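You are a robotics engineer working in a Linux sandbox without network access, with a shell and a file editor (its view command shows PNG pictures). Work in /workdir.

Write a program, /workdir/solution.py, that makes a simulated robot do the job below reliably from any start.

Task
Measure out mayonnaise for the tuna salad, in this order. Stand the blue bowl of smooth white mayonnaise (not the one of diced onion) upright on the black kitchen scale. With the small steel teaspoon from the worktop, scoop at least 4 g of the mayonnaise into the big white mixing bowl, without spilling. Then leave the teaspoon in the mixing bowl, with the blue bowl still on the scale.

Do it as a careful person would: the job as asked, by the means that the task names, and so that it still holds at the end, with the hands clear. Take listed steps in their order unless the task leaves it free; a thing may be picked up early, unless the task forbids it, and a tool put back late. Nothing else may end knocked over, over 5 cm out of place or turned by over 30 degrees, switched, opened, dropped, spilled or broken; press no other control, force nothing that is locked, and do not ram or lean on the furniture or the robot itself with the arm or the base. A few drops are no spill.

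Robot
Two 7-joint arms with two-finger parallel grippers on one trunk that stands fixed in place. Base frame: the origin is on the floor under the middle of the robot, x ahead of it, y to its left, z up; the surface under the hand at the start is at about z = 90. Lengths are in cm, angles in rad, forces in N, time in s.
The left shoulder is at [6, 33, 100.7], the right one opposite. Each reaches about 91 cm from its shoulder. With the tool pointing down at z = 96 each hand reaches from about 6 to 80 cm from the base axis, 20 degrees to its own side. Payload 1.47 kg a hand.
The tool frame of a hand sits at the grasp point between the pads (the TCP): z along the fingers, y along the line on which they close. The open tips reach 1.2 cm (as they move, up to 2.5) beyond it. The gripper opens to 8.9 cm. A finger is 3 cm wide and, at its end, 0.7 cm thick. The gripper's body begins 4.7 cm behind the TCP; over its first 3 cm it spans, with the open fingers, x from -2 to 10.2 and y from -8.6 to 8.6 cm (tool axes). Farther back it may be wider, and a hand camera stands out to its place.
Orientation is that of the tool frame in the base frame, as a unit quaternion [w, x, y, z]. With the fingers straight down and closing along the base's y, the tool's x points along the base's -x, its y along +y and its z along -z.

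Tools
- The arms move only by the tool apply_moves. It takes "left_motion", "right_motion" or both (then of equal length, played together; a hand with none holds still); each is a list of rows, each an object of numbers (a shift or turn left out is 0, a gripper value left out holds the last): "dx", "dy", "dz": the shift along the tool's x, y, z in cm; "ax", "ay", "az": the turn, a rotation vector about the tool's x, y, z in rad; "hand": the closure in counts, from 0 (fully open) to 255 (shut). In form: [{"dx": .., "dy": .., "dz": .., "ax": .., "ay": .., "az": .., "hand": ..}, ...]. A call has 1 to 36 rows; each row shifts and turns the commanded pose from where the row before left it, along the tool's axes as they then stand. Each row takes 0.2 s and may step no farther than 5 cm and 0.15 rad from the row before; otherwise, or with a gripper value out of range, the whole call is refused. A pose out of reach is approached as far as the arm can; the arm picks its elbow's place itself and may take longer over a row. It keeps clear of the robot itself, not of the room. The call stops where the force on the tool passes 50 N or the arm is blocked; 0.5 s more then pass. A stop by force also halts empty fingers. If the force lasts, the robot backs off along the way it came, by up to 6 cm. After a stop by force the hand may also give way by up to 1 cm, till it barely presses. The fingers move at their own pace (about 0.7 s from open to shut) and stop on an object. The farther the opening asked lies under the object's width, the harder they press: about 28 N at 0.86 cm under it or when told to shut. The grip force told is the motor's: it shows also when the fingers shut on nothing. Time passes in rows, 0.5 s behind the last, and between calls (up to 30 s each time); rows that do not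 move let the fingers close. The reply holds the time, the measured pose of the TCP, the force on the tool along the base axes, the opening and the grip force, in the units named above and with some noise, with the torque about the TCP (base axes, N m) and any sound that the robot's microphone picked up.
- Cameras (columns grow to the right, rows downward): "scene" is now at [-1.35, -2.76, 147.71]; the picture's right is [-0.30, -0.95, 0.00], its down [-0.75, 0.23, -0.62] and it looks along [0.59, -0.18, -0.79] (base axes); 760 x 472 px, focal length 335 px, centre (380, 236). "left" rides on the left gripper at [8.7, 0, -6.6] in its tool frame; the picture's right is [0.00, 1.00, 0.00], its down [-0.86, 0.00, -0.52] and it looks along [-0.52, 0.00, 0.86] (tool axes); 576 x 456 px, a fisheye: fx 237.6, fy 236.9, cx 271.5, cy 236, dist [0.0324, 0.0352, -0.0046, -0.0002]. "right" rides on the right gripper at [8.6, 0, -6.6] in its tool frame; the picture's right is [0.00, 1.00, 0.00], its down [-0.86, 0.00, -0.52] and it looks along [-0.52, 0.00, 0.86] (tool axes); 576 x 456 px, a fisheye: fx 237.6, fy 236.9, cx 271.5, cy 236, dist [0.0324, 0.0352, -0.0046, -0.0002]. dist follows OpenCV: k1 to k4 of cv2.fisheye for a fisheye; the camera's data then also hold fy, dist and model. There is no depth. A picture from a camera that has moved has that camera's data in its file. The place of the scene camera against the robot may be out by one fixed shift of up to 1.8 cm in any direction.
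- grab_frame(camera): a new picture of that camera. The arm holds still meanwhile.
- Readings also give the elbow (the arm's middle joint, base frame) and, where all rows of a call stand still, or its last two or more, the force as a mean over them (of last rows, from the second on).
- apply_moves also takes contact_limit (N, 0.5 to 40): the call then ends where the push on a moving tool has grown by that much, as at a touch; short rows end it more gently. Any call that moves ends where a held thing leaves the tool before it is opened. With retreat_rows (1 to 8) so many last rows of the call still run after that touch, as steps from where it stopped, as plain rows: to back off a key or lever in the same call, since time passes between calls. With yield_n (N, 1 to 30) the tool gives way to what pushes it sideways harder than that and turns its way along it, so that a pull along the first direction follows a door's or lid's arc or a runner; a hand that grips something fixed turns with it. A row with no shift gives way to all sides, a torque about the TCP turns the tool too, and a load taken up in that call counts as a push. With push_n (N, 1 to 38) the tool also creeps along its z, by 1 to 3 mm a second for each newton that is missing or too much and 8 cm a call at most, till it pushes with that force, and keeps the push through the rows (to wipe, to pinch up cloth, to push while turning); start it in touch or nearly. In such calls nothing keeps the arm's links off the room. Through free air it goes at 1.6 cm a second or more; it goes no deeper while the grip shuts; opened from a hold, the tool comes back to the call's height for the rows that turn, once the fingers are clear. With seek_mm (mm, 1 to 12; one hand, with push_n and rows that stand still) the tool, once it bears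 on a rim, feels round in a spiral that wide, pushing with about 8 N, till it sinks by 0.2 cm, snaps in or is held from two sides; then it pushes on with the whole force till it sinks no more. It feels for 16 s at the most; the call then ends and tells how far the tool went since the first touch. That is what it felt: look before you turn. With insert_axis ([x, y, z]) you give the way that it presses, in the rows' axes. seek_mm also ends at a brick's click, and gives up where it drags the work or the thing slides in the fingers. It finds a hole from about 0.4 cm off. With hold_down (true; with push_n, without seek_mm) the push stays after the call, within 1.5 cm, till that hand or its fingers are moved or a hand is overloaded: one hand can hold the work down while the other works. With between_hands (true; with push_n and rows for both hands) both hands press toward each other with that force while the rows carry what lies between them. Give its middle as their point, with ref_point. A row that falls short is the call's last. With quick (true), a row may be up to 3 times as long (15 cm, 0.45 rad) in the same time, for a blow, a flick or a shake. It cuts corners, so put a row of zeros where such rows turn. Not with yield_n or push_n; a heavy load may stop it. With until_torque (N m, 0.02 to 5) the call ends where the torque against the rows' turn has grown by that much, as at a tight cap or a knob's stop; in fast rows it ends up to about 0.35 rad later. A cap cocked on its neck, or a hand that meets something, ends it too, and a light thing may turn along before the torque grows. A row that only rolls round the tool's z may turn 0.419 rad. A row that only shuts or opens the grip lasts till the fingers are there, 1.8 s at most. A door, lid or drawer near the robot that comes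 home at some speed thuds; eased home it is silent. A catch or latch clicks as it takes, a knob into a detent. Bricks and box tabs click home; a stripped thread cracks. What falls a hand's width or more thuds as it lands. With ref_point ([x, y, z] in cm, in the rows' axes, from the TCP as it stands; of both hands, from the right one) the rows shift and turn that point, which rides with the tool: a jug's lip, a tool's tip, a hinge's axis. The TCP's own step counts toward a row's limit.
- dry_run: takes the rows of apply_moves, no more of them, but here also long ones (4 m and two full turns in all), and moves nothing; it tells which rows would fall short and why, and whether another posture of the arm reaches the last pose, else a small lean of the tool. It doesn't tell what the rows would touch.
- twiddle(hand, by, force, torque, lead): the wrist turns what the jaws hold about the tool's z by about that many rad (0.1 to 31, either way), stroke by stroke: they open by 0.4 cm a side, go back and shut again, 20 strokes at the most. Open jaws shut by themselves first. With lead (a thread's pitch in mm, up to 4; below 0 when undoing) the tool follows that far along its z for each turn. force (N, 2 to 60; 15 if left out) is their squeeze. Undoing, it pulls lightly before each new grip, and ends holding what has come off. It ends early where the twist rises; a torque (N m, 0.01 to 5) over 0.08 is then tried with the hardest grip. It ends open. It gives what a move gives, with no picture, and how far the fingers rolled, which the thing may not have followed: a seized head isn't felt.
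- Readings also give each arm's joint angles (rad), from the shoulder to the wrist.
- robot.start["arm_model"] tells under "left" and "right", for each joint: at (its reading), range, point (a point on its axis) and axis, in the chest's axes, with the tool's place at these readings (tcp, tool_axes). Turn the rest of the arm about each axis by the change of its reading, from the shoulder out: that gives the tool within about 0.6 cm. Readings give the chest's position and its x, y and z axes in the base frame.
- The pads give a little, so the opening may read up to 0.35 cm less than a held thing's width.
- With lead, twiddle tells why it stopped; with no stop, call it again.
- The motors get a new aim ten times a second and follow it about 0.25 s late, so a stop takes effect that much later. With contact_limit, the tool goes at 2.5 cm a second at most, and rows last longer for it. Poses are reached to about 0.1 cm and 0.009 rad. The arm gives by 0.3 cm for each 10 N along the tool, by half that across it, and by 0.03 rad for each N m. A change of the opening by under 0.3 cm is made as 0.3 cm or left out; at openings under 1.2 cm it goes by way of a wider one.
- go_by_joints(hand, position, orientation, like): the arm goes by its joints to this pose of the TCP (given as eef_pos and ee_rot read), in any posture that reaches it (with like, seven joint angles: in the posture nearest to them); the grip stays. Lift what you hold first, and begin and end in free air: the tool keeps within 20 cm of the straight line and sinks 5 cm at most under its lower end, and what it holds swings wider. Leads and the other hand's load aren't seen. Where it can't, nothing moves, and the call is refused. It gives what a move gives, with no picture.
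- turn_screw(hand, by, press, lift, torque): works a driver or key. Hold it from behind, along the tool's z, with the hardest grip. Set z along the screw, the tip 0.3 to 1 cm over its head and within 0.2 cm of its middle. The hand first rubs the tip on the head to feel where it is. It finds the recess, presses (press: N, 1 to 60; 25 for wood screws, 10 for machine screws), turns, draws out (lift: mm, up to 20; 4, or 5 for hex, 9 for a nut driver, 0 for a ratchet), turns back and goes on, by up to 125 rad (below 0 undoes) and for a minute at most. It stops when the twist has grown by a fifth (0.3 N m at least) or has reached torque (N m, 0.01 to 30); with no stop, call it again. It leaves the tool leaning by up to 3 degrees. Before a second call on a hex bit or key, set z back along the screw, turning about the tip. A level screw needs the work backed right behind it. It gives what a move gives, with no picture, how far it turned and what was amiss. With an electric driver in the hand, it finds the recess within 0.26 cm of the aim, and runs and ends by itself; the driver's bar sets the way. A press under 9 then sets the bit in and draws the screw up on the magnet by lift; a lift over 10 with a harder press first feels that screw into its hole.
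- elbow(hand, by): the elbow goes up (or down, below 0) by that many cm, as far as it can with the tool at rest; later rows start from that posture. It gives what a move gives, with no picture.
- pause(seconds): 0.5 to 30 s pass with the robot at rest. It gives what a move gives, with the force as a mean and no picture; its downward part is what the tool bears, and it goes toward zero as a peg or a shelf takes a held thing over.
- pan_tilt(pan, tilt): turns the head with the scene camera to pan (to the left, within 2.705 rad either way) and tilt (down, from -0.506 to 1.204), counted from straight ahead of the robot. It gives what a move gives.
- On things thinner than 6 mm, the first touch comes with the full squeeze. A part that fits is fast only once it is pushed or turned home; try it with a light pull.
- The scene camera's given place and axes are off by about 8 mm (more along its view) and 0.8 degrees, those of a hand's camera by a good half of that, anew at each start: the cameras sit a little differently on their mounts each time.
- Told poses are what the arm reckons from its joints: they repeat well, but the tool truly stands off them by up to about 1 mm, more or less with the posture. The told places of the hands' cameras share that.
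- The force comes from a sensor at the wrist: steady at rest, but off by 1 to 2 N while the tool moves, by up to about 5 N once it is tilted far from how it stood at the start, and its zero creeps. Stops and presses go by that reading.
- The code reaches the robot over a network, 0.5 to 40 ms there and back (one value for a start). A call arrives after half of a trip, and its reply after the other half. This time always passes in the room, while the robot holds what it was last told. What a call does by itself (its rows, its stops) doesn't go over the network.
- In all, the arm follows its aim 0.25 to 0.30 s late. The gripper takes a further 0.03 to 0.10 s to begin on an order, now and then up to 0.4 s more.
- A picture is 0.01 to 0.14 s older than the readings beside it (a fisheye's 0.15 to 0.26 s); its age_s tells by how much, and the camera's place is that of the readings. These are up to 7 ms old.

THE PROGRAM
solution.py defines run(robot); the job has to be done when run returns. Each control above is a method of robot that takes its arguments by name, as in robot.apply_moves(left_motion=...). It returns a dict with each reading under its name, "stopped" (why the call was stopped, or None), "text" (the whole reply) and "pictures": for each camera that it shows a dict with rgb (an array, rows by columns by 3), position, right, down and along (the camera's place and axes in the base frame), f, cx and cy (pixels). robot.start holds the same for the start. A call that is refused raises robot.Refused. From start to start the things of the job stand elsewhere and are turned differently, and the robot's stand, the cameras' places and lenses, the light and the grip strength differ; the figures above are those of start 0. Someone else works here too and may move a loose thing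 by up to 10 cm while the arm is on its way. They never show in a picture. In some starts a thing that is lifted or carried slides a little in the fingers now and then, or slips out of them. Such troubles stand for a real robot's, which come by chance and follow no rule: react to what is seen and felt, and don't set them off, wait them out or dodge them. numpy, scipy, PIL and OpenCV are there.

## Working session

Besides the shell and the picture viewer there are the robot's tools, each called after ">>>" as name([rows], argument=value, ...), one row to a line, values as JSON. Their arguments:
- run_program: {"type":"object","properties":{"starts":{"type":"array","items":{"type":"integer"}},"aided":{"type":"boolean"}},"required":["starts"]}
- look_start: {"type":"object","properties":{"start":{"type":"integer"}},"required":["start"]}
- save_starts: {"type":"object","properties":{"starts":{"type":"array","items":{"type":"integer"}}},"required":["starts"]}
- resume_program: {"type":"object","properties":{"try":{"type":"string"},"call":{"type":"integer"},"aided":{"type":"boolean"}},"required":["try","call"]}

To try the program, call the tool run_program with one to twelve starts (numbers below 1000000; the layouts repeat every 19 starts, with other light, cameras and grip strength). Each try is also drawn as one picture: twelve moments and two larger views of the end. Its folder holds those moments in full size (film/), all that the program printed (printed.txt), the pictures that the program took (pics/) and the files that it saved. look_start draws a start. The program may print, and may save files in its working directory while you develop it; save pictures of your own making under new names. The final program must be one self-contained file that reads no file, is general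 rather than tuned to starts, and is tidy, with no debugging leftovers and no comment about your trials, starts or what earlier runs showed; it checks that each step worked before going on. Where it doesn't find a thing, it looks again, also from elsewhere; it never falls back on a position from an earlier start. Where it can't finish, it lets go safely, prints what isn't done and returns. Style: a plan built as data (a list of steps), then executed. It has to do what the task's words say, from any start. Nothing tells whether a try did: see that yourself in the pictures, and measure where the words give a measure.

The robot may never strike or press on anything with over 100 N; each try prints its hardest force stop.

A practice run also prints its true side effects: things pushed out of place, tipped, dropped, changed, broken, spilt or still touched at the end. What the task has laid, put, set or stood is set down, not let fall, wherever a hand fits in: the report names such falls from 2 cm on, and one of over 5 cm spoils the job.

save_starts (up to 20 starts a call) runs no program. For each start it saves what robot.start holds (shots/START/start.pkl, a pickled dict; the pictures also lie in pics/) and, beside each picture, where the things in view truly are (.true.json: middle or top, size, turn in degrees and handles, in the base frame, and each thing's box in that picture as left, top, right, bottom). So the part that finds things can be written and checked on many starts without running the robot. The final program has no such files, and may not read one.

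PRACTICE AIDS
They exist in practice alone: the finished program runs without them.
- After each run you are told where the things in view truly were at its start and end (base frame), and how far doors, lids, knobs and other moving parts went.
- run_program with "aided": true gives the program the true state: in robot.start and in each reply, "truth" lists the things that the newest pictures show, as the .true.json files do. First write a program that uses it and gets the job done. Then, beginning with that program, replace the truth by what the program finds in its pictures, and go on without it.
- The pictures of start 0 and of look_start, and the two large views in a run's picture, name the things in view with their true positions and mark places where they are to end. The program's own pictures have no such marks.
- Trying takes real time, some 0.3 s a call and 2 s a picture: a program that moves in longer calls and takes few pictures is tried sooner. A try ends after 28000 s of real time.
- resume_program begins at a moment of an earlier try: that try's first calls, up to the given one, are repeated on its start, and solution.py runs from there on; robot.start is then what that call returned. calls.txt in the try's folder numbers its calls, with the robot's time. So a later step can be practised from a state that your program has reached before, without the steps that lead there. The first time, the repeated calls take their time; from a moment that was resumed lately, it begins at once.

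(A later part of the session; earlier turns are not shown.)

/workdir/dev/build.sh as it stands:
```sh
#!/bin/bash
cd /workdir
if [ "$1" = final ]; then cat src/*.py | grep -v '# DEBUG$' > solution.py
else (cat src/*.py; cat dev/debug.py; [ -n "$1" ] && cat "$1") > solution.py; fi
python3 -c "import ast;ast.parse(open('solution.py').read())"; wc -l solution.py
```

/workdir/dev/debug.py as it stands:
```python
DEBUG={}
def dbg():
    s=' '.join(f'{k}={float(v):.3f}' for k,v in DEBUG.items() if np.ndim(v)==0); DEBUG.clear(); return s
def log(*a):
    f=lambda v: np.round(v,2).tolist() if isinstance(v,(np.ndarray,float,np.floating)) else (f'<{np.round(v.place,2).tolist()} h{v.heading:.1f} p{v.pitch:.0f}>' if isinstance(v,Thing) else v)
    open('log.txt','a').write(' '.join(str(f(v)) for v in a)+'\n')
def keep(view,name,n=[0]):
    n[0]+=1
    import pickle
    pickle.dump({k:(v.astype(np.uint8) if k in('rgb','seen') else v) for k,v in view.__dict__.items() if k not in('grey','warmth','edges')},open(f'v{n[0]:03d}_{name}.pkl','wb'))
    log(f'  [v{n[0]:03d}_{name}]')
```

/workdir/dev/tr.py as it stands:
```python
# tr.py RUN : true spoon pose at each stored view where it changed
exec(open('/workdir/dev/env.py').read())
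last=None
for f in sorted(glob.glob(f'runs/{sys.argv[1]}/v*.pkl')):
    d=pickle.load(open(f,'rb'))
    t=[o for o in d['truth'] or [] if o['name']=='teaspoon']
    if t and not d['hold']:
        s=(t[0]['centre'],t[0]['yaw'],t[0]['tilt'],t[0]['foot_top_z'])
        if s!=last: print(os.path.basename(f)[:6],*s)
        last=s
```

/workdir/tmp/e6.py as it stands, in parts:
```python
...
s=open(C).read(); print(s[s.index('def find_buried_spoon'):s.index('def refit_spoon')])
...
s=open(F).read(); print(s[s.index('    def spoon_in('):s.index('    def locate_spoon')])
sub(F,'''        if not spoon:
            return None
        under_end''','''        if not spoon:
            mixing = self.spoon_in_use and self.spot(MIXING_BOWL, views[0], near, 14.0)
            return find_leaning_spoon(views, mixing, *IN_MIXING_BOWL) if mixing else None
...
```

```bash
cd /workdir && python3 dev/tr.py 049_start80 2>&1 | head -30; diff -r src src_v6 | head -80
```

```text
v001_r [45.7, -0.9, 91.7] -77.0 12 [89.6, 93.9]
v016_l [47.6, -0.5, 91.7] -84.0 10 [89.7, 93.7]
diff -r src/c_find.py src_v6/c_find.py
187d186
< SPOON_UNDERSIDE = np.vstack([handle_point(np.linspace(-6.9, 2, 19)) - 0.22 * UP, (HEAD_OFFSET, 0, -0.8), (6.9, 0, 0)])
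diff -r src/f_kitchen.py src_v6/f_kitchen.py
136,139c136,137
<             return replace(fit_spoon(views, flat)[0], roll=0.0)
<         underside = spoon.points(SPOON_UNDERSIDE)
<         sunk = np.clip(self.ground(underside, -0.3) - underside[:, 2], 0, 0.6).max()
<         return replace(spoon, place=spoon.place + sunk * UP, roll=0.0)
---
>             spoon = fit_spoon(views, flat)[0]
>         return replace(spoon, roll=0.0)
diff -r src/h_spoon.py src_v6/h_spoon.py
4c4
< FINGER_MARGIN, FIRM_DEPTH = 0.4, 0.45
---
> FINGER_MARGIN = 0.4
62c62
<     def possible(self, kitchen, surroundings, margin=FINGER_MARGIN, least_depth=FIRM_DEPTH):
---
>     def possible(self, kitchen, surroundings, margin=FINGER_MARGIN):
64c64
<         return depth > least_depth and surroundings.admit(tcp, tool)
---
>         return depth > 0.45 and surroundings.admit(tcp, tool)
91c91
<     if arm.feel((tcp + 2 * UP, tool), (tcp, tool), limit=4) and arm.tcp[2] > tcp[2] + max(depth - 0.3, 0.15):
---
>     if arm.feel((tcp + 2 * UP, tool), (tcp, tool), limit=4) and arm.tcp[2] > tcp[2] + depth - 0.3:
126c126
<     underside = arm.hold.lying(*arm.pose).points(SPOON_UNDERSIDE)
---
>     underside = arm.hold.lying(*arm.pose).points([(-6.9, 0, -0.8), (0, 0, 0.2), (HEAD_OFFSET, 0, -0.8), (6.9, 0, 0)])
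144c144
<     """A way to take the spoon from above: as roomy, as firm and as near to its middle as can be."""
---
>     """A way to take the spoon from above, with room to spare if there is any, and as near to its middle as can be."""
147,148c147
<     demands = (FINGER_MARGIN + 0.3, FIRM_DEPTH), (FINGER_MARGIN, FIRM_DEPTH), (FINGER_MARGIN, 0.25), (FINGER_MARGIN, 0.1)
<     for demand, along, lean, flip in product(demands, (-1.5, -3.0, 0.0, -4.5, -5.7), (0, 10, -10, 20, -20, 35), flips):
---
>     for spare, along, lean, flip in product((0.3, 0), (-1.5, -3.0, 0.0, -4.5, -5.7), (0, 10, -10, 20, -20, 35), flips):
150c149
<         if pinch.possible(kitchen, surroundings, *demand):
---
>         if pinch.possible(kitchen, surroundings, FINGER_MARGIN + spare):
```

```bash
cd /workdir && cat dev/show.py; python3 dev/show.py 049_start80 3 1.0 6 15 16 17 18 28
```

```text
# show.py rundir cols scale n1 n2 ... [m]  -> tmp/m.png ; m = tint mask
import sys
args=sys.argv[1:]
exec(open('/workdir/dev/env.py').read())
d,cols,sc=args[0],int(args[1]),float(args[2]); m='m' in args
ims=[]
for n in args[3:]:
    if n=='m': continue
    f=glob.glob(f'/workdir/runs/{d}/v{int(n):03d}_*.pkl')[0]; v=loadv(f); im=v.rgb.copy()
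    if m: im[...,0]+=(1-v.seen)*70
    im=np.clip(cv2.resize(im,None,fx=sc,fy=sc,interpolation=cv2.INTER_AREA if sc<1 else cv2.INTER_CUBIC),0,255).astype(np.uint8)
    cv2.putText(im,n,(3,15),0,0.5,(0,255,0),1); ims.append(im)
tile(ims,cols)
```

View /workdir/tmp/m.png

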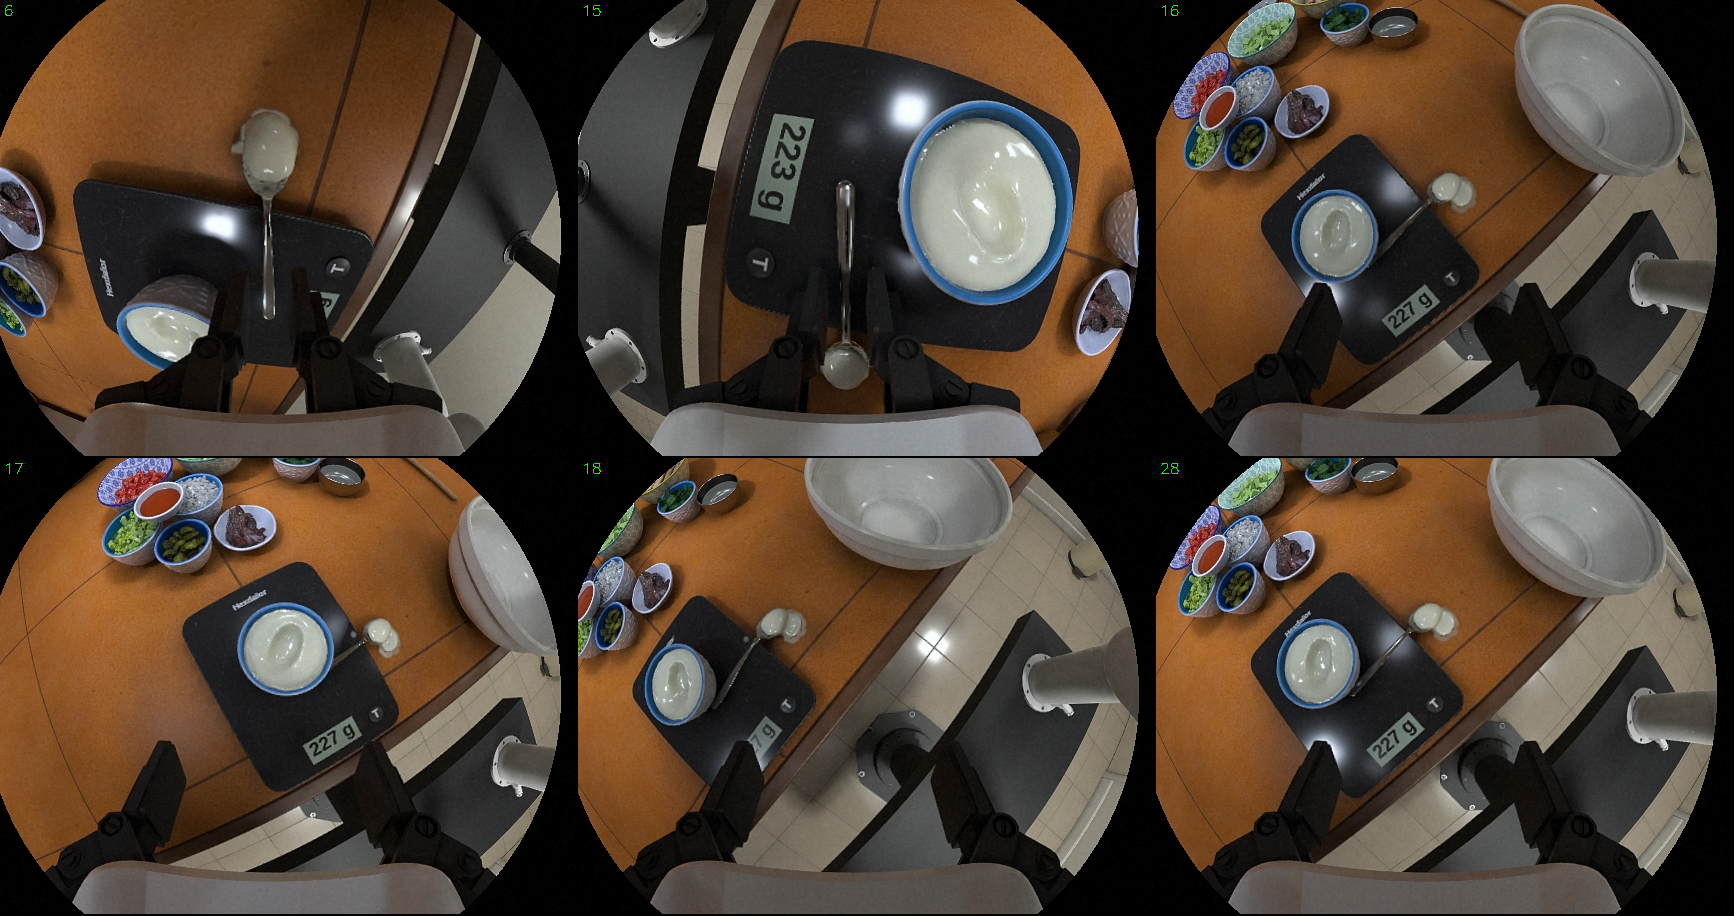

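```bash
cd /workdir && cp -r src src_v7_draft && cp src_v6/*.py src/ && dev/build.sh final && cmp solution.py solution_v6_final.py && for d in runs/048_*; do cmp solution.py $d/solution.py || echo "DIFFERS $d"; done; echo "compared with all 048 tries"; echo "--- leftovers / file access / truth:"; grep -n -i -E 'DEBUG|\bopen\(|pickle|truth|imwrite|imread|np\.load|np\.save|time\.sleep|[^.]\blog\(|start [0-9]|trial' solution.py; echo "--- import check:"; python3 -B -c "import solution; print(callable(solution.run), [s.goal for s in solution.PLAN])"; for d in runs/048_*; do echo "$d slips=$(grep -c 'slipped' $d/printed.txt) other=$(grep '^While' $d/printed.txt | grep -v -c -E 'slipped|picked up again') | $(tail -1 $d/printed.txt | cut -c1-80)"; done
```

```text
1643 solution.py
compared with all 048 tries
--- leftovers / file access / truth:
--- import check:
True ['find the scale, both bowls and the teaspoon', 'stand the blue bowl on the scale', 'pick up the teaspoon', 'scoop at least 4 g of mayonnaise into the mixing bowl', 'leave the teaspoon in the mixing bowl', 'have the blue bowl still on the scale']
runs/048_start68 slips=0 other=0 | Done: the scale lost 13 g; the mixing bowl holds about 13 g.
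runs/048_start69 slips=3 other=2 | Done: the scale lost 9 g; the mixing bowl holds about 9 g.
runs/048_start70 slips=0 other=0 | Done: the scale lost 8 g; the mixing bowl holds about 8 g.
runs/048_start71 slips=0 other=0 | Done: the scale lost 9 g; the mixing bowl holds about 9 g.
runs/048_start72 slips=0 other=1 | Done: the scale lost 8 g; the mixing bowl holds about 8 g.
runs/048_start73 slips=0 other=0 | Done: the scale lost 8 g; the mixing bowl holds about 8 g.
runs/048_start74 slips=0 other=0 | Done: the scale lost 8 g; the mixing bowl holds about 8 g.
runs/048_start75 slips=0 other=1 | Done: the scale lost 8 g; the mixing bowl holds about 7 g.
runs/048_start76 slips=0 other=0 | Done: the scale lost 9 g; the mixing bowl holds about 9 g.
runs/048_start77 slips=0 other=0 | Done: the scale lost 6 g; the mixing bowl holds about 6 g.
runs/048_start79 slips=0 other=0 | Done: the scale lost 7 g; the mixing bowl holds about 6 g.
runs/048_start80 slips=4 other=9 | Not done: pick up the teaspoon; scoop at least 4 g of mayonnaise into the mixing
```

```bash
cd /workdir && cmp solution.py runs/048_start80/solution.py && echo "solution.py = tested version"; for s in 69 72 75; do echo "== $s"; cat runs/048_start$s/printed.txt; done
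```

```text
solution.py = tested version
== 69
While trying to pick up the teaspoon: the teaspoon slipped out of the fingers.
While trying to scoop at least 4 g of mayonnaise into the mixing bowl: the teaspoon slipped out of the fingers.
While trying to scoop at least 4 g of mayonnaise into the mixing bowl: the teaspoon has to be picked up again.
While trying to pick up the teaspoon: the fingers cannot get at the teaspoon.
While trying to pick up the teaspoon: the fingers missed the upturned teaspoon.
While trying to scoop at least 4 g of mayonnaise into the mixing bowl: the teaspoon slipped out of the fingers.
Done: the scale lost 9 g; the mixing bowl holds about 9 g.
== 72
While trying to pick up the teaspoon: the fingers missed the teaspoon.
Done: the scale lost 8 g; the mixing bowl holds about 8 g.
== 75
While trying to pick up the teaspoon: the teaspoon is no longer where it was.
Done: the scale lost 8 g; the mixing bowl holds about 7 g.
```

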